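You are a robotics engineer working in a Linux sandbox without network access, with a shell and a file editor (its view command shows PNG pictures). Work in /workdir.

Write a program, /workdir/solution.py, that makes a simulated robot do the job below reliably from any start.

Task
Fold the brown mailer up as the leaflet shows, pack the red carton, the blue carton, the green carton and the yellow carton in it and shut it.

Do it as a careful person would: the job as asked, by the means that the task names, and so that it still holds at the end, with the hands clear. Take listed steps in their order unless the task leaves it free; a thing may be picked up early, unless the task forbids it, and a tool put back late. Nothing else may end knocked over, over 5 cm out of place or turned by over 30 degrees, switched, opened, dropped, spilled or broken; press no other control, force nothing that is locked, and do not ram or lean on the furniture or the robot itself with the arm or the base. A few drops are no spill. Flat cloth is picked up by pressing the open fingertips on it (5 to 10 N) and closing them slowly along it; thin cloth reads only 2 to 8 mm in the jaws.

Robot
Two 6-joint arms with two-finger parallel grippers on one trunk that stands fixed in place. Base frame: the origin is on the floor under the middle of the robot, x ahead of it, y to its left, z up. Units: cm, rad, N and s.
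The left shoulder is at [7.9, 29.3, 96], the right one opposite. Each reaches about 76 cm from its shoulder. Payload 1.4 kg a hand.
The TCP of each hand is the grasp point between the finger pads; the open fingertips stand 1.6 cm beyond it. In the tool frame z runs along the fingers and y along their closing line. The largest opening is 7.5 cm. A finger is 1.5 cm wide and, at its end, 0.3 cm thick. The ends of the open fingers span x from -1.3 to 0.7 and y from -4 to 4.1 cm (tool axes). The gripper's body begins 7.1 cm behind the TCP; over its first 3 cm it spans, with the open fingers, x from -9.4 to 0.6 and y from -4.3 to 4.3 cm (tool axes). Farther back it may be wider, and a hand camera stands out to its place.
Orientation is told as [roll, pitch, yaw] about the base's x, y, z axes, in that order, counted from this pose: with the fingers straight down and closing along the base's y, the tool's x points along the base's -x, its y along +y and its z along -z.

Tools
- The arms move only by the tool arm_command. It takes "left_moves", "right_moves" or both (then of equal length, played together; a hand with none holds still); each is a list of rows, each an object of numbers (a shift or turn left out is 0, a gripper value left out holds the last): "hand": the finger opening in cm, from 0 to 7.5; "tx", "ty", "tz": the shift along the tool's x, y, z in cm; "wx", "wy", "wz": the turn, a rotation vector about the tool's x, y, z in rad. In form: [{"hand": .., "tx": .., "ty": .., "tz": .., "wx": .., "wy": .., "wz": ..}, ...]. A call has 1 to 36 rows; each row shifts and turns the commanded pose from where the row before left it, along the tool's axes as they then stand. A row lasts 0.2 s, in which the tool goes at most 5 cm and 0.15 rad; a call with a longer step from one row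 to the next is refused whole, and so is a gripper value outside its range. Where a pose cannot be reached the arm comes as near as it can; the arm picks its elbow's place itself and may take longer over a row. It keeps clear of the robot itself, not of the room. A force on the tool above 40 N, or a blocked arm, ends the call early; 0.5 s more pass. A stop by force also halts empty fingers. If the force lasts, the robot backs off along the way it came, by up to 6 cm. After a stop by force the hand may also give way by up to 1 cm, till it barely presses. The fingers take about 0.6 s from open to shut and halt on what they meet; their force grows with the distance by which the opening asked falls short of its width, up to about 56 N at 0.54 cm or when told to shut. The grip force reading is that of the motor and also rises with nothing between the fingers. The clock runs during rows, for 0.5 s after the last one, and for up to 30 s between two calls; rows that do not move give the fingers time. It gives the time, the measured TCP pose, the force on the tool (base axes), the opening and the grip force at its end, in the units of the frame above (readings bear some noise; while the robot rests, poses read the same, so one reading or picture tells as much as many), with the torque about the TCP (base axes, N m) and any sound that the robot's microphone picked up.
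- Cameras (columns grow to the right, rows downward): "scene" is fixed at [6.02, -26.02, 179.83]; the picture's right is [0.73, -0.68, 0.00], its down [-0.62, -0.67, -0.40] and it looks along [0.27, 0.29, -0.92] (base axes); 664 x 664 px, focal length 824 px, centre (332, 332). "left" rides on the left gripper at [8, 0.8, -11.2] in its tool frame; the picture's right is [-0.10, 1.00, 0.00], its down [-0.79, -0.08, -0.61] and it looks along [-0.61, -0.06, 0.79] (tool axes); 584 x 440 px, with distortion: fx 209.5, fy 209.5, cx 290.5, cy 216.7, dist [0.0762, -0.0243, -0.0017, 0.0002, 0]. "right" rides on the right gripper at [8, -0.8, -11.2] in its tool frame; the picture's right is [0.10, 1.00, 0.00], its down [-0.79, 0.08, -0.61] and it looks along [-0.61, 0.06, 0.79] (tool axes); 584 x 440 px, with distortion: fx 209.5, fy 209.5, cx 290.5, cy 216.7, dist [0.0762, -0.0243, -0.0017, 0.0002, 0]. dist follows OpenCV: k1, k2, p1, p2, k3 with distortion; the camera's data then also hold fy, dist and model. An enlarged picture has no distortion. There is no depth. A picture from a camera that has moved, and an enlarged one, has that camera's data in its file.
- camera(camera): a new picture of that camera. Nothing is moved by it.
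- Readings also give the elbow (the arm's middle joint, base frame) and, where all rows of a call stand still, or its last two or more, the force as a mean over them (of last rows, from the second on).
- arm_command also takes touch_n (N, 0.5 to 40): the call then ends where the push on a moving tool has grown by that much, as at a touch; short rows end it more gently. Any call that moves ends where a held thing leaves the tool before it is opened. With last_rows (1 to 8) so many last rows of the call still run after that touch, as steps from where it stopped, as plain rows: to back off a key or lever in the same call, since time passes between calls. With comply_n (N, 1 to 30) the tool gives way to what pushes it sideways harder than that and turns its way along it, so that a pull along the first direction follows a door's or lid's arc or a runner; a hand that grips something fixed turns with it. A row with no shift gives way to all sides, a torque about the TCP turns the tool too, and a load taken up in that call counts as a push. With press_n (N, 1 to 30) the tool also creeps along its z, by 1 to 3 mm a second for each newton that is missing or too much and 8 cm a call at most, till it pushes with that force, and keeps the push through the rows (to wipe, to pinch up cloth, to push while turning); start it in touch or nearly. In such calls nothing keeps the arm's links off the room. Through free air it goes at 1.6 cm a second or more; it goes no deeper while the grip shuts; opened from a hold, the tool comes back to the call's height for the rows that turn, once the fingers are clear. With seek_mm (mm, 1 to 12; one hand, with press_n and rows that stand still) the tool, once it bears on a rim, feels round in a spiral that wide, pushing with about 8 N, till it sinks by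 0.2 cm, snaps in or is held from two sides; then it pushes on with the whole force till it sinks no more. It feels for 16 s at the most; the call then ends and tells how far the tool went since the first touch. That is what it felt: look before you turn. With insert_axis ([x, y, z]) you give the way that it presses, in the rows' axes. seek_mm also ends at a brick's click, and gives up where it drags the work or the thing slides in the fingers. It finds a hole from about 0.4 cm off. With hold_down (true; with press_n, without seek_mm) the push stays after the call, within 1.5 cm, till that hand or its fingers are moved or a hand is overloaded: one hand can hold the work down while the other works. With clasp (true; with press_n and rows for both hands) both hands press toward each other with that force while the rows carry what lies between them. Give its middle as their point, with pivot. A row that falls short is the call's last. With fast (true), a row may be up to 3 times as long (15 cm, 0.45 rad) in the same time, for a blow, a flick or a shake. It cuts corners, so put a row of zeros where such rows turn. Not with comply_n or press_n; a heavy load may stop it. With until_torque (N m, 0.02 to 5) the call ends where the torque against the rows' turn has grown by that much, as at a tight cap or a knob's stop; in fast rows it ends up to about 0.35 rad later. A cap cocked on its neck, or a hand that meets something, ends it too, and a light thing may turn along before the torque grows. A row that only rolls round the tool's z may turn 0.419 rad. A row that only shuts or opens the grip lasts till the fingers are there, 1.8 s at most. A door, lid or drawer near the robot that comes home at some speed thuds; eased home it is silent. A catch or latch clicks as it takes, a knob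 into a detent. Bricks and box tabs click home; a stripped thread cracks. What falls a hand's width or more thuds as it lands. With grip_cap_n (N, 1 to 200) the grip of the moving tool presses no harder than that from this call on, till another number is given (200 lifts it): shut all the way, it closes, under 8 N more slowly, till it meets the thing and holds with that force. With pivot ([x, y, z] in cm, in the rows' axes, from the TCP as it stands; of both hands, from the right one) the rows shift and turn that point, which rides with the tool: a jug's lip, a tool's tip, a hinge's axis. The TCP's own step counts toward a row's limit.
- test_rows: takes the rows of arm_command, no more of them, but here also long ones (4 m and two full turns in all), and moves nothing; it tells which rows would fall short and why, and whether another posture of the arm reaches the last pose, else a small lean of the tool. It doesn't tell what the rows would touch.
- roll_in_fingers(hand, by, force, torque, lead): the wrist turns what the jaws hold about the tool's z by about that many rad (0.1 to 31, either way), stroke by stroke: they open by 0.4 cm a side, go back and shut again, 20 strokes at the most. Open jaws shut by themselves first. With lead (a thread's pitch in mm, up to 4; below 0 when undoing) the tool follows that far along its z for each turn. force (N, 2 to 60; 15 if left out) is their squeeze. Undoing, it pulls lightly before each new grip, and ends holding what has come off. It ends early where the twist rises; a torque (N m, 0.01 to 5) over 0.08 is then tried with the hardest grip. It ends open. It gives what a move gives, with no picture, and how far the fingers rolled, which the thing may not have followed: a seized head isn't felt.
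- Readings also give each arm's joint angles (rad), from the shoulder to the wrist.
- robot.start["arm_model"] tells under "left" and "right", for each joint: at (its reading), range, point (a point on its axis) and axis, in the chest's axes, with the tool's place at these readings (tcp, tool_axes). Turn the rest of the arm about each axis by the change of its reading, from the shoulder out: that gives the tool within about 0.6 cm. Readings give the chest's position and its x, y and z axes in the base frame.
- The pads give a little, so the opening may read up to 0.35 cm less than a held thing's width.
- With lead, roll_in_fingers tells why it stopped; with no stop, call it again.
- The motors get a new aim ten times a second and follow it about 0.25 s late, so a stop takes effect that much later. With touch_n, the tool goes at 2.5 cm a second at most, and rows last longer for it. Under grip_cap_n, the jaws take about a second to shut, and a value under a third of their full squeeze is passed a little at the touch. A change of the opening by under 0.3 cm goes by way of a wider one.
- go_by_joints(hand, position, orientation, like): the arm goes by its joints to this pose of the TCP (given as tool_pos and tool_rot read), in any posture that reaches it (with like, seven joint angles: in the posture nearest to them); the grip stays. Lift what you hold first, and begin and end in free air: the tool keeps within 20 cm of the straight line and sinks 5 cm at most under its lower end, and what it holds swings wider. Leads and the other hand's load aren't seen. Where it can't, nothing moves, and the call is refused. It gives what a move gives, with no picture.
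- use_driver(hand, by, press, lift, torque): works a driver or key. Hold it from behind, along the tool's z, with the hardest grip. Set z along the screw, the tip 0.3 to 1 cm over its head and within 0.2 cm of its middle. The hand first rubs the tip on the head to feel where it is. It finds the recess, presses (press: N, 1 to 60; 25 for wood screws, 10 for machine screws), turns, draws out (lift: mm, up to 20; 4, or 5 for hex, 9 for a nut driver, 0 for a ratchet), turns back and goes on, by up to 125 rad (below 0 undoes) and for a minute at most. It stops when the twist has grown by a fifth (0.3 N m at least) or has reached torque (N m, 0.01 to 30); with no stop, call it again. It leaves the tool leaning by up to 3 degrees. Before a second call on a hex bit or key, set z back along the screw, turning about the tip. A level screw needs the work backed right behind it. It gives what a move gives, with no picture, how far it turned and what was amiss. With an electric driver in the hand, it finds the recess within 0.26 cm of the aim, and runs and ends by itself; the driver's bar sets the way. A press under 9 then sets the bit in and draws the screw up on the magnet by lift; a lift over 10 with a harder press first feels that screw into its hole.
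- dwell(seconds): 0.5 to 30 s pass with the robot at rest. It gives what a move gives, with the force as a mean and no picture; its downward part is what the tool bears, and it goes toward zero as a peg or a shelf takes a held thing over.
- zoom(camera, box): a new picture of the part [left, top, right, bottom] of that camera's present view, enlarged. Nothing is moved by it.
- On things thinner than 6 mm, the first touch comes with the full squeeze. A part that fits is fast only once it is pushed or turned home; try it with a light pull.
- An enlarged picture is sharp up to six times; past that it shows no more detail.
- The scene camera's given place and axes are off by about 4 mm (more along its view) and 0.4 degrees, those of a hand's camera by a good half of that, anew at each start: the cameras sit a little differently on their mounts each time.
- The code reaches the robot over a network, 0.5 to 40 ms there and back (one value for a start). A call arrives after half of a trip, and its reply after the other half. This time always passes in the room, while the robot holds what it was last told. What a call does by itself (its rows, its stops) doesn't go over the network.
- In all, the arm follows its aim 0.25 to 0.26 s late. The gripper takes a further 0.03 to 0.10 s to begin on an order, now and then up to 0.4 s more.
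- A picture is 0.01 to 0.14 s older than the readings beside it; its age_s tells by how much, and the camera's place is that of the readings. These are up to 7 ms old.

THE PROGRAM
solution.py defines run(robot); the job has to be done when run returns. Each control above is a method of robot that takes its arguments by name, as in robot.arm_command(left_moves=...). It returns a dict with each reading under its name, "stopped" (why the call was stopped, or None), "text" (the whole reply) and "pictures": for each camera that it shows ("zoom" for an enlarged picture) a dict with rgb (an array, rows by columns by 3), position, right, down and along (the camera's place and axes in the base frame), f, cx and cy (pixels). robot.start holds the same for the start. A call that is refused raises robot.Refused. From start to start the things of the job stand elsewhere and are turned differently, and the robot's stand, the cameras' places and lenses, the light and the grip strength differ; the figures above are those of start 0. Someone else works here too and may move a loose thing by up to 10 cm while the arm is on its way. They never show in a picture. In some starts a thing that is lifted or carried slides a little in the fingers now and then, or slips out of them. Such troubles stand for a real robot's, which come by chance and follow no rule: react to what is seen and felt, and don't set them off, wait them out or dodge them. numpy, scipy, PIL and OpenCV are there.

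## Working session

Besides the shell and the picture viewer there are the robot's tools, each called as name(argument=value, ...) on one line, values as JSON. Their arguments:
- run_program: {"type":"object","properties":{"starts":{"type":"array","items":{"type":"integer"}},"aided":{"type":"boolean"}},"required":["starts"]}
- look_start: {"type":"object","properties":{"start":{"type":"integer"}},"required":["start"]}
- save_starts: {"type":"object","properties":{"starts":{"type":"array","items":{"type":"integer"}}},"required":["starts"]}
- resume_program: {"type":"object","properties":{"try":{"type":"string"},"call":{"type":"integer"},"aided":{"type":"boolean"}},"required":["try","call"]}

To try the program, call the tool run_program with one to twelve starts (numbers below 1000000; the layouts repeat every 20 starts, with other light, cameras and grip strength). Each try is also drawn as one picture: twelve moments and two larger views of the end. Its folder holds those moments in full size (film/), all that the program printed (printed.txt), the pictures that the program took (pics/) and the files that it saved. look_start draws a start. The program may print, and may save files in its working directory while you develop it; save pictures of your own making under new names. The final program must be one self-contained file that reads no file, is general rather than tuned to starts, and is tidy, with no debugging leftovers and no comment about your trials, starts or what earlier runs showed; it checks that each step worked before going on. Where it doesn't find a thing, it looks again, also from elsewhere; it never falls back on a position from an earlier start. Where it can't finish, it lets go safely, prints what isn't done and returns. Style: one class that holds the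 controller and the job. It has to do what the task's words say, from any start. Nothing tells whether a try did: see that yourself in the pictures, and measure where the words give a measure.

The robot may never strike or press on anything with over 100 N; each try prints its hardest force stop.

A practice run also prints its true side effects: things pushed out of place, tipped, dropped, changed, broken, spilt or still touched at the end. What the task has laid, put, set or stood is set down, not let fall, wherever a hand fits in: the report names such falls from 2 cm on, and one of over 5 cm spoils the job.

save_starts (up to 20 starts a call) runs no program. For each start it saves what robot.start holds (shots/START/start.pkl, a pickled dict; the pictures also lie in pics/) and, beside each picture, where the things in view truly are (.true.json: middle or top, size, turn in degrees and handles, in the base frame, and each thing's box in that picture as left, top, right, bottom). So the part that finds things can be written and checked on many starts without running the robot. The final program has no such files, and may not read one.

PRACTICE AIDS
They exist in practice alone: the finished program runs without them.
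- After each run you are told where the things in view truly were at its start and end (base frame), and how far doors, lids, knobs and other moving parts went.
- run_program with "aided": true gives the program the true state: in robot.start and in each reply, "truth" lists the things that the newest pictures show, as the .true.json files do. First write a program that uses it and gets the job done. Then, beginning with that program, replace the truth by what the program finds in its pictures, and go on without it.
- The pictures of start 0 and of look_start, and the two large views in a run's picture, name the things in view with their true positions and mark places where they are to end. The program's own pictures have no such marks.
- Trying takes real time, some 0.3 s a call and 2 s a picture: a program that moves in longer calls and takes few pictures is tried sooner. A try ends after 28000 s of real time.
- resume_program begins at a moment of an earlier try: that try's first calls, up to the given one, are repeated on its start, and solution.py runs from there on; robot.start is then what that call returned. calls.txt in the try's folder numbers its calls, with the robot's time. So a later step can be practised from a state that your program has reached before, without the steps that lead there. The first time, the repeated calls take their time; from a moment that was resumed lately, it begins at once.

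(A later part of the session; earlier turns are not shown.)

```bash
cd /workdir && wc -l src/*.py && cat src/a_head.py src/a_model.py
```

```text
  189 src/a_head.py
  119 src/a_model.py
  273 src/a_see.py
  243 src/b_ctrl.py
   11 src/build.py
  191 src/c_see.py
  301 src/d_fold.py
  157 src/e_pack.py
   80 src/f_lid.py
  128 src/g_job.py
  149 src/z_dev.py
 1841 total
"""Folds a flat mailer into a box, packs four cartons in it and shuts it.

Lengths are in cm, forces in N, and angles in degrees (joint angles in rad).

The box frame has its origin on the table under the middle of the mailer's base:
u points to the lid, v to the left, z up.  Every move is written for the left
hand in that frame and is mirrored in v for the right hand.  A hand's pose is
that of the point between its fingertips.
"""
import re
from collections import namedtuple
from functools import cache
from itertools import product
from types import SimpleNamespace

import cv2
import numpy as np
from scipy.ndimage import map_coordinates
from scipy.optimize import least_squares
from scipy.spatial.distance import cdist
from scipy.spatial.transform import Rotation

LEFT, RIGHT = SIDES = (1, -1)
SCENE = 0
NAME = {LEFT: 'left', RIGHT: 'right', SCENE: 'scene'}
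U, V, Z = np.eye(3)
TABLE = 74.0

# The robot.
DOWN = np.diag([-1.0, 1.0, -1.0])               # tool axes with the fingers straight down
TIP = 1.6                                       # fingertips beyond the TCP
JOINTS = [0, 1, 3, 4, 5, 6]                     # the joints that move
STIFFNESS = np.array([250, 380, 250, 12, 10, 10.0])         # of the servos, N m / rad
FRICTION = np.array([0.4, 1.0, 0.8, 0.09, 0.08, 0.08])      # of the joints, N m
FLEX = np.radians([0.04, 0.04, 0.04, 0.5, 0.5, 0.5])        # unread bending, rad / N m

# Where a hand looks at the blank from to calibrate itself: distance, yaw, lean ahead and inward.
POSTURES = [(34, 0, 0, 30), (27, 30, 15, 45), (24, 0, -12, 25), (24, 0, 0, 0), (30, 40, 20, 5), (25, 0, 25, -12),
            (32, -45, 5, 0), (24, -90, 0, -8), (26, -90, 35, 10), (30, -130, 15, 20), (24, -90, -10, 20),
            (30, -90, 0, 60), (26, -80, 20, 42), (26, -40, 0, 35), (33, 0, 10, 45)]

# The mailer.
CARD = 0.3                                      # thickness
HALF_U, HALF_V = 5.15, 8.83                     # half the base
WALL, LID, EAR = 5.5, 9.9, 4.72                 # lengths from hinge to far end
EAR_V, WING_V = 8.5, 7.72                       # hinges of the ears and of the lid's wings
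BACK_HINGE = np.array([HALF_U, 0, CARD / 2])
FLAP_U = -2.4                                   # where the side flaps are handled
END = {'back': 1, 'front': -1}

# The cartons.
HUES = {'red': (0, 14, 0.5), 'blue': (218, 22, 0.4),        # hue, its spread, least saturation
        'green': (145, 35, 0.35), 'yellow': (47, 8, 0.58)}
COLOURS = list(HUES)
CARTON = np.array([6.2, 3.2, 2.0])

# A waypoint of a hand: tip, axes, opening and the force it is to exert.  None keeps the last.
Way = namedtuple('Way', 'p R grip force', defaults=(None,) * 4)


def vec(*values):
    return np.array(values, float)


def unit(vector):
    return vector / (np.linalg.norm(vector, axis=-1, keepdims=True) + 1e-12)


def dot(first, second):
    return (first * second).sum(-1)


def cos(angle):
    return np.cos(np.radians(angle))


def sin(angle):
    return np.sin(np.radians(angle))


def rotation(vector):
    """The matrix of a rotation vector in rad."""
    return cv2.Rodrigues(np.array(vector, float))[0]


def rotation_vector(matrix):
    return Rotation.from_matrix(matrix).as_rotvec()


def turn(x=0.0, y=0.0, z=0.0):
    """The matrix of a rotation vector in degrees."""
    return rotation(np.radians([x, y, z]))


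def frame(pose):
    """Origin and axes of something that lies on the table at (x, y, yaw)."""
    return vec(pose[0], pose[1], TABLE), turn(z=pose[2])


def stance(yaw=0.0, ahead=0.0, inward=0.0):
    """Tool axes: turned by yaw, then the fingers leant to point ahead and inward."""
    return turn(y=-ahead) @ turn(x=-inward) @ turn(z=yaw) @ DOWN


def arc(centre, start, toward, radius, angle):
    """The point at `angle` on a circle that begins along `start` and bends `toward`."""
    return centre + radius * (cos(angle) * start + sin(angle) * toward)


def swung(way, pivot, matrix):
    """A waypoint turned about a pivot."""
    return way._replace(p=pivot + matrix @ (way.p - pivot), R=matrix @ way.R)


def pads(first, second, pointing, force=None):
    """The waypoint that puts one fingertip on each of two points."""
    y = unit(second - first)
    z = unit(pointing - y * (pointing @ y))
    return Way((first + second) / 2, np.column_stack([np.cross(y, z), y, z]),
               min(np.linalg.norm(second - first), 7.5), force)


def on_flap(wall, end, force):
    """The waypoint that pushes a side flap's end, with the outer wall and the end at these angles from the table."""
    normal, over = arc(0, Z, -V, 1, end), 0.62 * (end > 180)
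    p = arc(arc(vec(FLAP_U, HALF_V - over, CARD / 2), V, Z, WALL, wall), V, Z, 4.2 - over, end) - 0.35 * normal
    return Way(p, stance(0, min(0.6 * wall, 30), np.interp(wall, [45, 85], [45, 28])), 0, force * normal)


def forward(arm, q):
    """Tip, tool axes, joint points and joint axes of an arm's nominal model."""
    R, shift, points, axes = np.eye(3), np.zeros(3), [], []
    for point, axis, angle in zip(arm.points, arm.axes, q - arm.home_q):
        step = rotation(axis * angle)
        points.append(R @ point + shift)
        axes.append(R @ axis)
        shift, R = shift + R @ (point - step @ point), R @ step
    return R @ arm.home_p + shift, R @ arm.home_R, np.array(points), np.array(axes)


def inverse(arm, p, R, q, margin=1.0):
    """Joint angles that put the tip at p and the axes as near R as the limits allow.

    Also gives by how many degrees the axes are missed.
    """
    low = arm.limits[:, 0] + margin * vec(0.05, 0.05, 0.75, 0.1, 0.1, 0.1)
    high = arm.limits[:, 1] - margin * vec(0.05, 0.05, 0.05, 0.1, 0.1, 0.1)
    q = np.clip(q, low, high)
    for _ in range(60):
        tip, tool, points, axes = forward(arm, q)
        error = np.r_[p - tip, 2 * rotation_vector(R @ tool.T)]
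        jacobian = np.r_[np.cross(axes, tip - points).T, 2 * axes.T]
        for _ in range(3):
            step = np.linalg.solve(jacobian.T @ jacobian + 0.02 * np.eye(6), jacobian.T @ error)
            stuck = ((q <= low) & (step < 0)) | ((q >= high) & (step > 0))
            if not stuck.any():
                break
            jacobian[:, stuck] = 0
        size = np.abs(step).max()
        q = np.clip(q + step * 0.3 / max(size, 0.3), low, high)
        if size < 5e-4:
            break
    return q, np.degrees(np.linalg.norm(error) / 2)


def joint_error(arm, q, fit):
    """True minus read joint angles: offsets, and bending under the arm's own weight."""
    tip, R, points, axes = forward(arm, q)
    masses = vec(0, 1.47, 0.98, 0.47, 0.4, 0.7)
    centres = np.array([points[0], points[1:3].mean(0), points[2:4].mean(0), points[4], points[5],
                        tip + R @ vec(-4.4, 0, -10.6)])
    levers = np.array([masses[j:] @ (centres[j:] - points[j]) for j in range(6)])
    torque = (np.cross(levers, -0.0981 * Z) * axes).sum(1)
    return np.radians(fit[:6]) + (FLEX + np.radians(fit[6:12])) * torque


def stand_error(fit):
    """Rotation and shift from an arm's nominal base frame to the true one."""
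    R, middle = turn(*fit[15:18]), vec(35, 0, TABLE)
    return R, middle - R @ middle + fit[12:15]


def true_pose(arm, q, fit):
    """Where tip and tool axes really are when the joints read q."""
    p, R = forward(arm, q + joint_error(arm, q, fit))[:2]
    tilt, shift = stand_error(fit)
    return tilt @ p + shift, tilt @ R


def between(first, second, part):
    """The waypoint a part of the way from one to another."""
    return Way(first.p + part * (second.p - first.p),
               rotation(part * rotation_vector(second.R @ first.R.T)) @ first.R, second.grip)


def corners(middle, half):
    return middle + np.array(list(product((-1, 1), repeat=3))) * half


def hand_parts(grip):
    """The corners of the convex parts of a hand, in its tool axes from the tip."""
    sections = [(0, -0.55, 0.2), (-2.7, -3.15, 0.75), (-4.8, -5.3, 1.5), (-6.6, -9.4, 2.2), (-7.8, -9.4, 2.4)]
    parts = [np.array([(x, side * (grip / 2 + y), z) for z, back, thick in pair for x in (0.6, back) for y in (0, thick)])
             for side in SIDES for pair in zip(sections, sections[1:])]
    return parts + [corners(vec(-4.4, 0, -8.6), vec(5, 4.3, 0.8)), corners(vec(-4.4, 0, -16), vec(3.2, 3.2, 7)),
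                    corners(vec(8.7, 0, -13.8), vec(1.4, 2, 1.4)), corners(vec(3, 0, -13.8), vec(5, 1, 0.8))]


@cache
def hand_points(grip):
    """Points all over a hand, in its tool axes from the tip."""
    return np.vstack([(part + part[:, None]).reshape(-1, 3) / 2 for part in hand_parts(grip)])


# A box that stands on the table: its (x, y, yaw) and its length, width and height.
Block = namedtuple('Block', 'pose size')
BEAM = Block(vec(0, 0, 0), vec(37.5, 200, 14))   # the robot's own, with the distance that it keeps from it


def block_points(block):
    origin, axes = frame(block.pose)
    return origin + np.array(list(product((-0.5, 0, 0.5), (-0.5, 0, 0.5), (0, 1)))) * block.size @ axes.T


def gap(points, block):
    """How far the nearest of some points is outside a block."""
    origin, axes = frame(block.pose)
    return (np.abs((points - origin) @ axes) - block.size * vec(0.5, 0.5, 1)).max(1).min()


def off_beam(way):
    """A waypoint in the base frame, leant back as far as it takes to keep the hand off the robot's beam."""
    for back in range(0, 50, 2):
        R = turn(y=back) @ way.R
        if gap(way.p + hand_points(0) @ R.T, BEAM) > 0:
            break
    return way._replace(R=R)


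# A panel of the flat blank: what it hangs on, a point and the axis of that hinge, and its outline.
Panel = namedtuple('Panel', 'parent pivot axis outline')


def make_panels():
    def flat(*points):
        return np.array([(u, v, 0.0) for u, v in points])

    def doubled(mirror, *points):
        return np.r_[flat(*points), flat(*points)[::-1] * (1 - 2 * mirror)]
    panels = {
        'base': Panel(None, HALF_U * U, V, doubled(V, (-HALF_U, HALF_V), (HALF_U, HALF_V))),
        'front': Panel('base', -HALF_U * U, V, doubled(V, (-HALF_U, 8.53), (-10.62, 8.53), (-10.62, 1.08),
                                                       (-10.08, 0.93), (-9.6, 0.4))),
        'back': Panel('base', HALF_U * U, -V, doubled(V, (HALF_U, 8.53), (10.65, 8.53))),
        'lid': Panel('back', 10.65 * U, -V, doubled(V, (10.65, 7.75), (20.55, 7.75))),
        'tuck': Panel('lid', 20.55 * U, -V, doubled(V, (20.55, 7.25), (23.15, 7.25), (24, 7.08), (24.72, 6.6),
                                                    (25.2, 5.88), (25.37, 5.03)))}
    ear = flat((10.43, 8.53), (10.27, 10.75), (8.83, 13.22), (5.8, 13.22), (5.42, 12.85), (5.42, 8.53))
    wing = flat((10.87, 7.75), (11, 8.4), (11.35, 9.2), (11.85, 9.9), (12.8, 10.8), (13.85, 11.55), (15, 12.3),
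                (18.25, 12.3), (19.85, 7.75))
    for s in SIDES:
        for name, parent, v, outline in (
                ('front ear', 'front', EAR_V, ear * (1 - 2 * U)), ('back ear', 'back', EAR_V, ear),
                ('outer', 'base', HALF_V, doubled(U, (HALF_U, HALF_V), (5.28, 9.4), (5.28, 14.38))),
                ('top', ('outer', s), 14.33, doubled(U, (4.87, 14.38), (4.84, 15))),
                ('inner', ('top', s), 15, doubled(U, (4.84, 15), (4.56, 20.31), (1, 20.31), (0.8, 20.6))),
                ('wing', 'lid', WING_V, wing)):
            panels[name, s] = Panel(parent, s * v * V, s * U, outline * vec(1, s, 1))
    return panels


PANELS = make_panels()
HINGES = list(PANELS)                           # that of the base is its tipping about the back crease

# Points along the outlines of the flat panels, with the ways along and out of the outline.
Edges = namedtuple('Edges', 'panel point along out')


def index_panels():
    """The panels' edges, a map of the flat blank in mm, and which hinges carry each panel."""
    edges, chart, carries = [], np.full((600, 600), -1, 'i2'), np.eye(len(PANELS))
    for k, panel in enumerate(PANELS.values()):
        outline = panel.outline
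        sense = np.sign(np.cross(outline, np.roll(outline, -1, 0))[:, 2].sum())
        for start, side in zip(outline, np.roll(outline, -1, 0) - outline):
            count = int(np.linalg.norm(side) / 0.6)
            edges += [(k, start + side * (n + 0.5) / count, unit(side), sense * np.cross(unit(side), Z))
                      for n in range(count)]
        cv2.fillPoly(chart, [np.round((outline[:, :2] + 30) * 10).astype('i4')], k)
        if panel.parent:
            carries[k] += carries[HINGES.index(panel.parent)]
    return Edges(*map(np.array, zip(*edges))), chart, carries


EDGES, PANEL_MAP, CARRIES = index_panels()


def shape_of(state):
    """Origin and axes of every panel, from the mailer's x, y, yaw and its hinges' angles."""
    origin, axes = frame(state)
    frames = {None: (origin + CARD / 2 * Z, axes)}
    for (name, panel), angle in zip(PANELS.items(), state[3:]):
        origin, axes = frames[panel.parent]
        bent = axes @ turn(*panel.axis * angle)
        frames[name] = origin + (axes - bent) @ panel.pivot, bent
    return tuple(np.array([frames[name][part] for name in PANELS]) for part in (0, 1))
```

```bash
cd /workdir && cat src/b_ctrl.py src/g_job.py
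```

```text
class MailerJob:
    """The controller of the two arms and the job they do.

    A step that meets trouble raises InterruptedError and is tried again; one that
    cannot be done raises RuntimeError, which ends the job.
    """

    def __init__(self, robot):
        self.robot = robot
        self.reading = robot.start
        self.arm = {s: self.make_arm(s) for s in SIDES}
        for s in SIDES:
            self.accept_pose(s)
        self.scene = self.given_scene = camera_of(robot.start['pictures']['scene'])
        self.grey = {eye: grey_of(robot.start['pictures'][NAME[eye]]) for eye in NAME}
        self.box = np.zeros(3)                  # x, y and yaw of the mailer
        self.work = np.zeros(3)                 # where it is folded and packed
        self.fold = dict.fromkeys(HINGES, 0.0)  # its hinges' angles
        self.latched = set()                    # sides whose tab has clicked home
        self.cartons = {}                       # colour: where that carton was last seen
        self.table = None                       # corners of the area known to be table
        self.leaflet = None                     # x of the leaflet's foot
        self.clicks = 0

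    # ------------------------------------------------------------------ controller

    def make_arm(self, s):
        """An arm's model and state.  `fit` holds its calibration."""
        model = self.reading['arm_model'][NAME[s]]
        chest = np.array(self.reading['chest position'])
        tool = Rotation.from_matrix(np.transpose(model['tool_axes'])).as_matrix()
        lens = camera_of(self.reading['pictures'][NAME[s]])
        p, R = self.read_pose(s)
        return SimpleNamespace(
            home_q=np.array(model['at'])[JOINTS], limits=np.array(model['range'])[JOINTS],
            points=np.array(model['point'])[JOINTS] + chest, axes=unit(np.array(model['axis'])[JOINTS]),
            home_p=chest + model['tcp'] + TIP * tool[:, 2], home_R=tool, fit=np.zeros(24),
            lens=lens._replace(p=R.T @ (lens.p - p), R=R.T @ lens.R),
            aim=Way(grip=min(self.width(s), 7.5), force=np.zeros(3)), holds=None, way_out=[], trail=[], adrift=False)

    def read_pose(self, s):
        R = Rotation.from_euler('xyz', self.reading[NAME[s] + '_tool_rot']).as_matrix() @ DOWN
        return self.reading[NAME[s] + '_tool_pos'] + TIP * R[:, 2], R

    def read_joints(self, s):
        guess = np.array(self.reading[NAME[s] + '_joint angles'])[JOINTS]
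        return inverse(self.arm[s], *self.read_pose(s), guess, margin=-1)[0]

    def width(self, s):
        return self.reading[NAME[s] + '_gripper_width']

    def load(self, s, q, force):
        """The joint torques with which a fingertip exerts a force."""
        tip, _, points, axes = forward(self.arm[s], q)
        return np.cross(axes, tip - points) @ force / 100

    def hand_pose(self, s):
        """Where a hand really is, in the base frame."""
        arm, q = self.arm[s], self.read_joints(s)
        return true_pose(arm, q - FLEX * self.load(s, q, arm.aim.force), arm.fit)

    def accept_pose(self, s):
        """Takes the pose that a hand has as the one it was sent to."""
        arm = self.arm[s]
        arm.aim = Way(*self.hand_pose(s), arm.aim.grip, np.zeros(3))
        arm.q, arm.sent, arm.lead = self.read_joints(s), Way(*self.read_pose(s)), np.zeros(6)

    def to_base(self, s, way):
        """A waypoint in a hand's mirrored box frame, given in the base frame."""
        origin, axes = frame(self.box)
        mirror = vec(1, s, 1)
        p, R, force = (None if part is None else axes * mirror @ part for part in (way.p, way.R, way.force))
        return Way(None if p is None else origin + p, None if R is None else R * mirror, way.grip, force)

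    def to_box(self, s, p, R=DOWN):
        """A pose in the base frame, given as a waypoint in a hand's mirrored box frame."""
        origin, axes = frame(self.box)
        mirror = vec(1, s, 1)
        return Way((p - origin) @ axes * mirror, (axes * mirror).T @ R * mirror)

    def tip(self, s):
        return self.to_box(s, *self.hand_pose(s)).p

    def aim(self, s):
        return self.to_box(s, *self.arm[s].aim[:2])

    def solve(self, s, p, R, q):
        """True joint angles for a pose in the base frame, and the degrees by which it is missed."""
        tilt, shift = stand_error(self.arm[s].fit)
        return inverse(self.arm[s], tilt.T @ (p - shift), tilt.T @ R, q)

    def strain(self, s, way):
        """By how many degrees a hand's axes must give way for it to reach a waypoint."""
        return self.solve(s, *self.to_base(s, way)[:2], vec(0.3, 0.5, 1.6, 0.8, 1.57, 0))[1]

    def plan(self, s, ways, step):
        """Commanded tip, axes and opening, row by row, that take a hand through waypoints."""
        arm, commands = self.arm[s], []
        for way in ways:
            old = arm.aim
            new = arm.aim = off_beam(Way(*(a if b is None else b for a, b in zip(old, self.to_base(s, way)))))
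            swing = rotation_vector(new.R @ old.R.T)
            count = int(np.ceil(max(1, np.linalg.norm(new.p - old.p) / step,
                                    np.linalg.norm(swing) / (0.125 * min(1, step)),
                                    np.linalg.norm(new.force - old.force) / 4)))
            notches = int(abs(new.grip - old.grip) / 0.32)      # the jaws make no smaller steps
            if not notches:
                arm.aim = new._replace(grip=old.grip)
            for part in np.arange(1, count + 1) / count:
                grip = old.grip + (new.grip - old.grip) * np.ceil(part * notches) / max(notches, 1)
                arm.trail.append(between(old, new._replace(grip=grip), part))
                q = self.solve(s, *arm.trail[-1][:2], arm.q)[0]
                arm.lead = np.clip(arm.lead + 3 * (q - arm.q), -FRICTION / STIFFNESS, FRICTION / STIFFNESS)
                arm.q = q
                push = self.load(s, q, old.force + part * (new.force - old.force)) * (1 / STIFFNESS + FLEX)
                order = q - joint_error(arm, q, arm.fit) + arm.lead + push
                order = np.clip(order, arm.limits[:, 0] + 0.02, arm.limits[:, 1] - 0.02)
                commands.append(Way(*forward(arm, order)[:2], round(float(np.clip(grip, 0, 7.5)), 2)))
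        return commands

    def rows(self, s, commands):
        """The rows of arm_command for a list of commands, each with its place in that list."""
        arm, rows = self.arm[s], []
        for index, (p, R, grip, _) in enumerate(commands):
            old_p, old_R, old_grip, _ = arm.sent
            shift = p - TIP * R[:, 2] - (old_p - TIP * old_R[:, 2])
            swing = rotation_vector(old_R.T @ R)
            count = int(np.ceil(max(1, np.linalg.norm(shift) / 4.95, np.linalg.norm(swing) / 0.148)))
            for k in range(count):
                values = np.r_[shift @ old_R @ rotation(swing * k / count), swing] / count
                row = dict(zip(('tx', 'ty', 'tz', 'wx', 'wy', 'wz'), values.tolist()))
                rows.append((index, row if grip == old_grip else dict(row, hand=grip)))
            arm.sent = Way(p, R, grip)
        return rows

    def move(self, ways, step=4.0, wait=0.0, carrying=False, **options):
        """Takes each hand in `ways` through its waypoints at `step` cm a row, then waits."""
        trodden = {s: len(self.arm[s].trail) for s in ways}
        commands = {s: self.plan(s, ways[s], step) for s in ways}
        count = max(map(len, commands.values())) + round(wait / 0.2)
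        commands = {s: (found + found[-1:] * count)[:count] for s, found in commands.items()}
        done = 0
        for _ in range(9):
            rows = {s: self.rows(s, found[done:]) for s, found in commands.items()}
            trouble, row = self.play({s: [row for _, row in found] for s, found in rows.items()}, options)
            if not trouble:
                if all(np.linalg.norm(self.tip(s) - self.aim(s).p) < 3.3 for s in ways):
                    return
                trouble, done = 'something is in the way of the hand', count
                break
            done += min(found[min(row, len(found) - 1)][0] for found in rows.values())
            if 'out of reach' in trouble and done + 1 < count:
                done += 1
            elif 'left the tool' not in trouble or carrying:
                break
            for s in ways:
                self.arm[s].sent = Way(*self.read_pose(s))
        for s in ways:
            del self.arm[s].trail[trodden[s] + done:]
        if done < count:
            for s in SIDES:
                self.accept_pose(s)
        raise InterruptedError(trouble)

    def play(self, rows, options):
        """Sends rows to the robot.  Gives why it stopped, if it did, and in which row."""
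        count = max(map(len, rows.values()))
        for first in range(0, count, 36):
            last = min(first + 36, count)
            moves = {NAME[s] + '_moves': (found + [{'tx': 0.0}] * count)[first:last] for s, found in rows.items()}
            self.reading = self.robot.arm_command(**moves, **options)
            text = self.reading['text']
            self.clicks += text.count('click')
            short = re.search(r'out of reach.*', text)
            trouble = self.reading['stopped'] or (short and short.group())
            if trouble:
                for arm in self.arm.values():
                    arm.adrift = True
                row = re.search(r'row (\d+)', trouble)
                return trouble, (first + int(row.group(1)) if row else last) - 1
        return None, count

    def go(self, s, *ways, **options):
        self.move({s: ways}, **options)

    def settle(self, s, way, **options):
        """Goes to a waypoint in free air; gives the force that makes up for what it is missed by."""
        trim = np.zeros(3)
        for _ in range(3):
            self.go(s, way._replace(force=trim), **options)
            miss = (way.p - self.tip(s)) * vec(1, 1, 0)
            if np.linalg.norm(miss) < 0.12:
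                break
            trim = np.clip(trim + 1.8 * miss, -1.5, 1.5)
        return trim

    def approach(self, s, *ways):
        """Goes through free air to the work, and notes the way to come back by."""
        self.arm[s].way_out = [Way(way.p, way.R) for way in reversed(ways)]
        self.go(s, *ways)

    def withdraw(self, s):
        """Lets go of whatever a hand holds or presses, and takes it back to where it watches from."""
        arm = self.arm[s]
        if arm.aim.force.any():
            self.go(s, Way(force=0 * Z))
        if arm.holds in ('front', 'lid', 'ear'):
            self.go(s, Way(grip=4.0), wait=0.4)
        ways, arm.holds, arm.way_out = arm.way_out, None, []
        watch = self.to_box(s, vec(max(self.box[0], 31), self.box[1] + 24 * s, TABLE + 14), stance(inward=30 * s))
        if ways:
            self.go(s, ways[0], step=1.5)
        if ways or np.linalg.norm(self.aim(s).p - watch.p) > 3:
            self.go(s, *ways[1:], watch._replace(grip=7.5), grip_cap_n=200)
        arm.trail = []
        if arm.adrift:
            self.anchor(s)

    def anchor(self, s):
        """Commands a free hand's pose absolutely.  Rows are relative, and a stop leaves their origin in doubt."""
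        p, R, _, _ = self.arm[s].sent
        self.reading = self.robot.go_by_joints(
            hand=NAME[s], position=(p - TIP * R[:, 2]).tolist(), like=self.reading[NAME[s] + '_joint angles'],
            orientation=Rotation.from_matrix(R @ DOWN).as_euler('xyz').tolist())
        self.arm[s].adrift = False

    def escape(self, s):
        """After trouble: takes a hand back the way it came, with a carton if it has one, or else straight up."""
        arm = self.arm[s]
        lost = arm.holds in COLOURS and self.width(s) < 1.5
        for attempt in range(4):
            if attempt or lost:
                p, R, _, _ = self.aim(s)
                clear = p - 2 * R[:, 2] + max(3, 9 - p[2]) * Z
                arm.way_out = [Way(clear), Way(vec(clear[0], max(clear[1], 20), clear[2]))]
            elif arm.trail and arm.holds in (None, *COLOURS):
                arm.way_out = [self.to_box(s, p, R)._replace(grip=grip) for p, R, grip, _ in arm.trail[::-1]]
            try:
                return self.withdraw(s)
            except InterruptedError as trouble:
                print(f'freeing the {NAME[s]} hand: {trouble}')
        raise RuntimeError(f'the {NAME[s]} hand is stuck')

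    # ------------------------------------------------------------------ the job

    def recover(self):
        """After trouble: lets go, lifts both hands clear and looks how things are."""
        for s in sorted(SIDES, key=lambda s: self.arm[s].holds is not None):
            self.escape(s)

    def until(self, what, done, action, s, *hinges, tries=4):
        """Repeats an action of one hand until a look at some hinges shows that it has worked."""
        for attempt in range(tries):
            if done():
                return
            try:
                action(attempt)
                self.withdraw(s)
            except InterruptedError as trouble:
                print(f'{what}: {trouble}')
                self.recover()
            self.look(*hinges)
        if not done():
            raise RuntimeError(f'{what} did not work')

    def set_crease(self, s, hinge, action, angle, least, wanted, most):
        """Bends a hinge to an angle, and farther each time, until it comes to rest at `least` or more."""
        def bend(attempt):
            nonlocal angle
            if attempt and self.fold[hinge] > least - 25:
                angle = min(angle + (wanted - self.fold[hinge]) / 0.62, most)
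            action(angle)
        name = hinge if isinstance(hinge, str) else f'{NAME[hinge[1]]} {hinge[0]}'
        self.until(f'folding the {name}', lambda: self.fold[hinge] >= least, bend, s, hinge)

    def handle_carton(self, colour, action):
        """Does something with a carton and looks where it lies then."""
        try:
            action(colour)
            self.free_hands()
            self.find_cartons([colour])
        except InterruptedError as trouble:
            print(f'moving the {colour} carton: {trouble}')
            self.recover()
            self.look()
            self.find_cartons()

    def make_room(self):
        self.free_hands()
        for colour in 3 * COLOURS:
            if self.in_the_way(self.cartons[colour], self.work):
                self.handle_carton(colour, self.clear_away)

    def near_hand(self):
        """The hand toward which the mailer lies or is turned."""
        return LEFT if self.box[1] + 3 * self.box[2] > 0 else RIGHT

    def lead_hand(self):
        """The hand that gets at its back ear more easily."""
        def cost(s):
            pry = Way(vec(7.3, 15.5, 0.3), stance(inward=15), 4)
            return self.strain(s, pry) + self.to_base(s, pry).p[0] / 5 - 5 * min(self.room(s, pry, None), 1)
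        return min(SIDES, key=cost)

    def raise_back(self):
        s = self.lead_hand()
        self.until('lifting the back wall', lambda: self.fold['back'] > 22,
                   lambda attempt: self.lift_back(s, attempt), s, 'back', ('back ear', s), tries=12)
        s = self.near_hand()
        self.set_crease(s, 'back', lambda angle: self.fold_back(s, angle), 151, 84.5, 88, 162)

    def raise_front(self):
        s = self.near_hand()
        self.until('lifting the front wall', lambda: self.fold['front'] > 30, lambda _: self.lift_front(s), s, 'front')
        s = self.near_hand()
        self.set_crease(s, 'front', lambda angle: self.fold_front(s, angle), 149, 84.5, 88, 162)

    def fold_ears(self):
        for s, wall in product(SIDES, END):
            self.set_crease(s, (wall + ' ear', s), lambda angle: self.fold_ear(s, wall, angle),
                            140 + 5 * END[wall], 60, 78, 160)

    def fold_sides(self):
        for s in SIDES[::-1]:
            self.until(f'raising the {NAME[s]} wall', lambda: self.fold['outer', s] > 25, lambda _: self.raise_flap(s),
                       s, ('outer', s))
            self.until(f'locking the {NAME[s]} wall', lambda: s in self.latched, lambda _: self.lock_side(s),
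                       s, ('outer', s), ('top', s), ('inner', s), tries=6)

    def pack_cartons(self):
        def waiting():
            return [colour for colour, carton in self.cartons.items() if not self.is_packed(carton)]
        self.free_hands()
        self.find_cartons()
        for _ in range(18):
            if not waiting():
                return
            self.handle_carton(min(waiting(), key=lambda colour: self.cartons[colour].pose[0]), self.pack)
        raise RuntimeError('the cartons could not all be packed')

    def fold_flaps(self):
        self.set_crease(LEFT, 'tuck', lambda angle: self.fold_tuck(LEFT, angle), 96, 50, 58, 125)
        for s in SIDES:
            self.set_crease(s, ('wing', s), lambda angle: self.fold_wing(s, angle), 163, 85, 93, 170)

    def shut(self):
        s = self.near_hand()
        self.until('shutting the lid', lambda: self.fold['lid'] > 85, lambda attempt: self.shut_lid(s, 112 + 3 * attempt),
                   s, 'lid', 'tuck')

    def steps(self):
        return [('find the mailer and the cartons', self.survey), ('make room', self.make_room),
                ('raise the back wall', self.raise_back), ('raise the front wall', self.raise_front),
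                ('fold the ears in', self.fold_ears), ('lock the side walls', self.fold_sides),
                ('pack the cartons', self.pack_cartons), ('fold the wings and the tuck', self.fold_flaps),
                ('shut the lid', self.shut)]

    def run(self):
        steps = self.steps()
        try:
            while steps:
                steps[0][1]()
                steps.pop(0)
            print('The mailer is folded, packed and shut.')
        except (RuntimeError, InterruptedError, self.robot.Refused) as trouble:
            print(f'Stopped: {trouble}. Not done: {", ".join(name for name, _ in steps)}.')
            self.recover()


def run(robot):
    MailerJob(robot).run()
```

```bash
cd /workdir && cat src/d_fold.py
```

```text
    # ------------------------------------------------------------------ holding the mailer

    def press_down(self, s, u, v):
        """Holds the mailer by pressing a part of it on the table."""
        R, p = stance(inward=8), vec(u, v, CARD)
        if self.arm[s].holds == 'base' and np.linalg.norm(self.aim(s).p - p) < 1.2:
            return
        self.withdraw(s)
        self.approach(s, Way(p + 11 * Z + 2 * V, R, 0), Way(p + 3.5 * Z, R))
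        self.go(s, Way(p), Way(force=-23 * Z), step=0.6)
        self.arm[s].holds = 'base'

    def pinch(self, s, part):
        """Shuts the fingers and checks that card is between them."""
        self.arm[s].holds = part
        self.go(s, Way(grip=0), wait=0.6, grip_cap_n=200)
        if not 0.12 < self.width(s) < 0.8:
            raise InterruptedError(f'the fingers missed the {part}')

    def carry(self, s, pose):
        """Slides the pinched mailer to a pose."""
        way = self.aim(s)
        self.box = np.array(pose)
        self.go(s, way, step=0.8, carrying=True)

    def hold_front(self, s):
        """Holds the mailer in its place by its upright front wall."""
        if self.arm[s].holds == 'front' and self.width(s) > 0.12:
            return
        self.free_hands()
        R, hinge = stance(-90, 3, 42), vec(-HALF_U, 2.5, CARD / 2)
        p = arc(hinge, -U, Z, 3.5, self.fold['front'])
        self.approach(s, Way(vec(-6, 14, 12), stance(-70, inward=35), 4), Way(p + 4 * Z, R))
        self.go(s, Way(p), step=1.5)
        self.pinch(s, 'front')
        self.carry(s, self.work)
        self.go(s, Way(force=-12 * Z))
        self.look()

    def lid_grip(self, angle, out=0.0):
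        """The pinch on the side of the lid, or `out` cm short of it, with the back wall at an angle."""
        R = stance(-90, inward=70)
        way = Way(vec(HALF_U, 6.2, 8) - out * R[:, 2], R)
        way = swung(way, BACK_HINGE + WALL * Z, turn(y=-self.fold['lid']))
        return swung(way, BACK_HINGE, turn(y=90 - angle))

    def hold_lid(self, s, force):
        """Holds the mailer in its place by its upright lid, pinched between hinge and wing and pressed down."""
        if self.arm[s].holds == 'lid' and self.width(s) > 0.12 and self.fold['base'] < 8:
            return
        self.free_hands()
        angle = self.fold['back']
        self.approach(s, self.lid_grip(angle, 11)._replace(grip=5))
        self.go(s, self.lid_grip(angle), step=2)
        self.pinch(s, 'lid')
        self.carry(s, self.work)
        self.go(s, Way(force=-force * Z))
        self.look()

    def free_hands(self):
        """Takes both hands off the mailer, and looks how it lies then."""
        busy = any(self.arm[s].way_out for s in SIDES)
        for s in sorted(SIDES, key=lambda s: self.arm[s].holds is not None):
            self.withdraw(s)
        if busy:
            self.look()

    # ------------------------------------------------------------------ back and front walls

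    def pry_ear(self, s, push):
        """Lifts a back ear off the table by the friction of a fingertip pushed against its edge."""
        def at(radius, angle):
            return arc(vec(7.3, EAR_V + 0.25, 0), V, Z, radius, angle)
        self.approach(s, Way(at(EAR + 0.8, 0) + 6 * Z, stance(), 0))
        self.go(s, Way(at(EAR + 0.7, 0) + Z), step=2)
        self.go(s, Way(at(EAR + 0.5, 0)), Way(force=-4.5 * Z), step=0.4)
        self.move({s: [Way(at(EAR, 0), force=vec(0, -min(push, 8), -4.5))],
                   -s: [Way(force=vec(0, -0.35 * push, -24))]}, step=0.4, wait=0.4)
        self.go(s, *[Way(at(EAR, a), force=-np.interp(a, [27, 42], [push, 3.2]) * V)
                     for a in (7, 15, 22, 28, 35, 42)], step=0.35, wait=1)
        self.move({s: [Way(at(EAR + 1, 0) + 3.7 * Z, force=0 * Z)], -s: [Way(force=-23 * Z)]}, step=1)

    def lift_back(self, s, attempt):
        """Starts the back wall's crease by its ear, and draws the blank to its first place by it."""
        ear = ('back ear', s)
        self.press_down(-s, 6.5, 5)
        if self.fold[ear] < 10:
            return self.pry_ear(s, 10.5 + min(attempt, 4) / 2 if self.fold[ear] < 5 else 6)

        def lower_finger(p, R, grip):
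            return Way(p - R[:, 1] * grip / 2, R, grip)
        flat, R = stance(inward=30), stance(ahead=-15, inward=30)
        p = arc(vec(7, EAR_V, CARD / 2), V, Z, 1.5, 60)
        R = stance(ahead=-15 + self.strain(s, Way(p, R)), inward=30)
        self.approach(s, lower_finger(vec(7, 14.8, 5), flat, 4))
        self.go(s, lower_finger(vec(7, 13.8, 0.35), flat, 4), step=1.5)
        self.go(s, lower_finger(vec(7, 12, 0.35), flat, 4), *[lower_finger(p, R, g) for g in (4, 3, 2, 1, 0)], step=0.8)
        self.pinch(s, 'ear')
        self.withdraw(-s)

        def raised(angle, out=0):
            return swung(Way(p - out * R[:, 2], R), BACK_HINGE, turn(y=-angle))
        self.go(s, *map(raised, np.linspace(10, 68, 6)), step=0.6, wait=4, carrying=True)
        self.go(s, *map(raised, (57, 46, 36)), step=0.8, carrying=True)
        self.fold.update({'back': 32, ear: 55})
        self.box = self.box + vec(0, -1.4, 7) * s
        self.look()
        p, R, _, _ = self.aim(s)
        self.arm[s].way_out = [Way(p - 7 * R[:, 2])]
        self.carry(s, self.first_place(self.work))
        self.fold.update({'back': 29, ear: 32})

    def crease(self, s, wall, touch, angle):
        """Presses a wall down to an angle, as hard as it takes, and keeps it there while the crease sets.

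        `touch` gives the fingertip's waypoint for a distance from the hinge and an angle.
        """
        end, force, held, reached = END[wall], 5, 0, 137
        for _ in range(13):
            goal = min(reached + 4, angle)
            way = touch(4.6, goal)
            self.go(s, way._replace(force=vec(-end * (0.8 + 0.15 * force), 0, -force)), step=1, wait=1)
            u, _, z = arc(0, end * U, Z, 4.6, goal) + self.tip(s) - way.p
            reached = np.degrees(np.arctan2(z, end * u))
            force = np.clip(force + np.clip(1.5 * (angle - reached), -4, 7), 0, 30)
            held += reached > angle - 2
            if held == 4:
                break

    def fold_back(self, s, angle):
        """Folds the back wall far over, so that it springs back to upright."""
        def touch(radius, angle, force=0.0, v=-3, inward=8, ahead=-6):
            normal = arc(0, Z, -U, 1, angle)
            p = arc(BACK_HINGE + v * V, U, Z, radius, angle) + 0.6 * U - CARD / 2 * normal
            return Way(p, stance(0, ahead, inward), 0, force * normal)
        self.press_down(-s, 0, 16.8)
        self.look()
        start = self.fold['back'] + 0.7 * self.fold['lid'] - 13
        self.approach(s, touch(17, start + 20, 0, 18, 50, 25), touch(17, start, 0, 13, 50, 28))
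        self.go(s, touch(17, start, 0, 5.8, 50, 28), step=2.5)
        self.go(s, *[touch(17, a, 0, 5.8, 50, (110 - a) / 3.3) for a in np.linspace(start, 86, 5)[1:]], step=1.5)
        self.arm[s].way_out = [Way(vec(11, 5, 11), stance(inward=25)), Way(vec(10, 19, 13))]
        self.go(s, touch(16, 88, 0, 2, 35, -3), touch(11, 90, 0, -2, 28, -4), step=1.5)
        crank = [touch(9.5, 95, 1, -3, 24, -4), touch(9, 102, 1.8, -3, 18, -3), touch(9, 112, 2, -3, 12, -3),
                 touch(8.5, 122, 2.2), touch(7, 131, 2.5), touch(4.9, 137, 4)]
        self.go(s, *crank, step=1)
        self.crease(s, 'back', touch, angle)
        self.go(s, *[way._replace(force=0 * Z) for way in crank[::-1]], touch(10, 82, 0, 0, 22, 0), step=1.2)
        self.fold.update({'back': 86, ('back ear', LEFT): -25, ('back ear', RIGHT): -25})

    def lift_front(self, s):
        """Starts the front wall's crease.  The other hand tips the mailer back, so that it can be pinched."""
        def grip(slope, angle, out=0):
            hinge = arc(BACK_HINGE + 3.5 * V, -U, Z, 2 * HALF_U, slope)
            R = stance(-90, 90 - max(angle, 52), 20)
            return Way(arc(hinge, -U, Z, 3.2, angle) - out * R[:, 2], R)
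        self.hold_lid(-s, 0)
        self.go(-s, *map(self.lid_grip, (76, 64, 52)), step=0.8, carrying=True)
        self.arm[-s].way_out = [self.lid_grip(52, 11)]
        self.fold.update({'base': 28, 'back': 80})
        self.look()
        slope = self.fold['base']
        start = slope + self.fold['front']
        self.approach(s, Way(vec(-8, 15, 15), stance(-60, 20, 25), 7), grip(slope, start, 4.5))
        self.go(s, grip(slope, start), step=1.2)
        self.pinch(s, 'front')
        self.withdraw(-s)
        self.go(s, grip(slope, 52), grip(slope / 2, 65), grip(7, 77), grip(4, 90), grip(2, 102),
                step=0.8, wait=2.5, carrying=True)
        self.go(s, grip(1, 85), grip(0, 70), grip(0, 58), step=0.9, carrying=True)
        self.arm[s].way_out = [grip(0, 60, 5), Way(vec(-8, 15, 13), stance(-60, 15, 25))]
        self.fold.update({'front': 52, 'base': 0})
        self.carry(s, self.work)

    def fold_front(self, s, angle):
        """Folds the front wall far over, so that it springs back to upright."""
        def touch(radius, angle, force=0.0):
            normal = arc(0, Z, U, 1, angle)
            p = arc(vec(-HALF_U, -3.5, CARD / 2), -U, Z, radius, angle) - 0.25 * U - CARD / 2 * normal + 0.2 * Z
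            return Way(p, stance(-90, np.interp(angle, [55, 100], [20, 10]), 20), 0, force * normal)
        self.press_down(-s, 0, 16.8)
        self.look()
        rest = self.fold['front']
        start = touch(4.6, rest - 20)
        self.approach(s, Way(vec(-8, 14, 13), stance(-60, 15, 25), 0), Way(start.p + vec(0, 2, 6), start.R))
        self.go(s, start, step=2)
        self.go(s, *[touch(4.5, a, min((a - rest) / 12, 3.8)) for a in np.linspace(rest, 135, 5)], step=0.9)
        self.fold['front'] = 133
        self.look()
        self.crease(s, 'front', touch, angle)
        self.go(s, *[touch(4.6, a) for a in (135, 110, 85, 65)], step=1.2)
        self.fold.update({'front': 86, ('front ear', LEFT): -25, ('front ear', RIGHT): -25})

    # ------------------------------------------------------------------ ears and side walls

    def fold_ear(self, s, wall, angle):
        """Pushes an ear round its hinge with the shut fingers."""
        end, ear = END[wall], (wall + ' ear', s)
        if wall == 'front':
            self.hold_front(-s)
        else:
            self.hold_lid(-s, 5)
        up = arc(0, end * U, Z, 1, self.fold[wall])
        inside = np.cross(up, end * V)
        hinge = vec(end * HALF_U, EAR_V, CARD / 2) + 1.9 * up

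        def touch(a):
            p = arc(hinge, V, inside, 3.4, a) - arc(0, inside, -V, 0.5, a)
            if wall == 'front':
                return Way(p, stance(-90, inward=35), 0)
            return Way(p, turn(z=np.interp(a, [-30, 20, 120], [-8, 10, 55])) @ stance(inward=47), 0)

        def push(a):
            return touch(a)._replace(force=arc(0, inside, -V, 1.3, a))
        first = min(self.fold[ear], 60)
        start = touch(max(first - 25, -65))
        self.approach(s, Way(start.p + vec(0, 5, 6), start.R, 0))
        self.go(s, Way(start.p + vec(end, 2.5, 1.5)), start, step=2)
        self.go(s, *map(push, np.linspace(first, angle, 8)), step=1, wait=3)
        self.go(s, touch(110)._replace(force=0 * Z), touch(80), touch(50), step=1.5)
        self.arm[s].way_out = [Way(touch(50).p + vec(0, 4, 5), touch(50).R)]
        self.fold[ear] = 75

    def square_back(self, s):
        """Pushes the back wall upright, so that its ears lie low enough for the side walls to go over them."""
        behind = 8.5 + 15 * cos(self.fold['back'])
        self.approach(s, Way(vec(behind, 17, 11), stance(inward=45), 0), Way(vec(behind, 6.8, 4.3)))
        self.go(s, Way(vec(5.7, 6.8, 4.3), force=-2.2 * U), step=0.8, wait=3)
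        self.withdraw(s)
        self.fold['back'] = 89
        self.look()

    def raise_flap(self, s):
        """Creases a side flap upward.  The other hand lifts the mailer for the fingers to get under it."""
        self.hold_front(-s)
        held = self.aim(-s)
        self.approach(s, Way(vec(FLAP_U, 24, 6), stance(inward=48), 0))
        self.go(-s, Way(force=0 * Z), swung(Way(held.p + 3 * Z, held.R), HALF_V * V, turn(x=-2.5)), step=1)
        self.go(s, Way(vec(FLAP_U, 22.5, 0.7)), Way(vec(FLAP_U, 19, 0.7)), step=1.2)
        self.go(-s, held, Way(force=-12 * Z), step=1)
        self.go(s, *[on_flap(a, a, 1.4) for a in (20, 40, 60, 78, 98)], step=1, wait=2)
        self.go(s, *[on_flap(a, a, 0) for a in (80, 60, 40)], step=1.5)
        self.arm[s].way_out = [Way(vec(FLAP_U, 22, 10))]
        self.fold.update({('outer', s): 48, ('front ear', s): 87, ('back ear', s): 85})

    def roll_wall(self, s):
        """Rolls the end of a raised side flap over the ears and down into the box."""
        def straddle(wall, end, force):
            inner = on_flap(wall, end, force)
            outer = arc(vec(FLAP_U, HALF_V, CARD / 2), V, Z, np.interp(end - wall, [55, 105, 165], [4.85, 3, 1.8]), wall)
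            clear = np.interp(end - wall, [55, 80], [1.3, 0.33])
            return pads(inner.p, outer - arc(0, Z, -V, clear, wall), R[:, 2], inner.force * Z)
        if self.fold['back'] < 86:
            self.square_back(s)
        R, rest, curl = stance(ahead=24), self.fold['outer', s], self.fold['top', s] + self.fold['inner', s]
        if curl < 60:
            start = on_flap(rest - 10, rest + curl - 10, 0)
            self.approach(s, start._replace(p=start.p + vec(0, 6, 3)))
            self.go(s, *[on_flap(a, a + curl, 1.4) for a in np.linspace(rest - 10, 95, 4)], step=1)
            self.go(s, on_flap(90, max(120, 95 + curl), 2.3), step=0.7)
        else:
            start = straddle(rest - 8, rest + curl - 25, 0)
            self.approach(s, start._replace(p=start.p - 7 * start.R[:, 2]))
            self.go(s, start, *[straddle(a, a + curl - 12, 0) for a in np.linspace(rest, 90, 4)], step=1)
        for end in (145, 170, 195, 210, 225, 240, 250):
            if end > 80 + curl:
                self.go(s, straddle(90, end, 2.5), step=0.4)

    def seat_tab(self, s):
        """Squeezes a rolled wall, which brings its tab to the slot, and draws the pinch down until the tab clicks."""
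        R, clicks = stance(ahead=24), self.clicks
        for lift in (0.1, 0.3, 0.3):
            self.go(s, Way(vec(FLAP_U, 8.5, self.tip(s)[2] + lift), R, 0, 0 * Z), step=0.3, wait=0.8)
            if self.width(s) < 1.1:
                break
        for squeeze in (13, 7, 19):
            if self.clicks == clicks and self.width(s) < 1.1:
                self.go(s, Way(force=0 * Z), Way(grip=1.4), wait=0.4)
                self.go(s, Way(vec(FLAP_U, 8.5, 2)), Way(grip=0), step=0.3, wait=0.8, grip_cap_n=squeeze)
            for part in (1, 1.5, 1.8):
                if self.clicks == clicks and self.tip(s)[2] > 1.1:
                    self.go(s, Way(force=-min(part * squeeze, 30) * Z), wait=0.6)
        self.go(s, Way(force=0 * Z))
        self.go(s, Way(grip=3), wait=0.4, grip_cap_n=200)
        if self.clicks > clicks:
            self.latched.add(s)
        self.fold.update({('outer', s): 90, ('top', s): 80, ('inner', s): 99,
                          ('front ear', s): 90, ('back ear', s): 90})

    def lock_side(self, s):
        """Rolls a side wall, unless that is done, and locks it."""
        self.hold_front(-s)
        ways = [Way(vec(-4, 18, 14), stance(ahead=24), 4), Way(vec(-4.6, 8.2, 10), stance(ahead=24))]
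        if self.fold['top', s] + self.fold['inner', s] < 155:
            self.roll_wall(s)
        else:
            self.approach(s, *ways)
            self.go(s, Way(vec(FLAP_U, 8, 2.2)), step=1.2)
        self.seat_tab(s)
        self.arm[s].way_out = ways[::-1]
```

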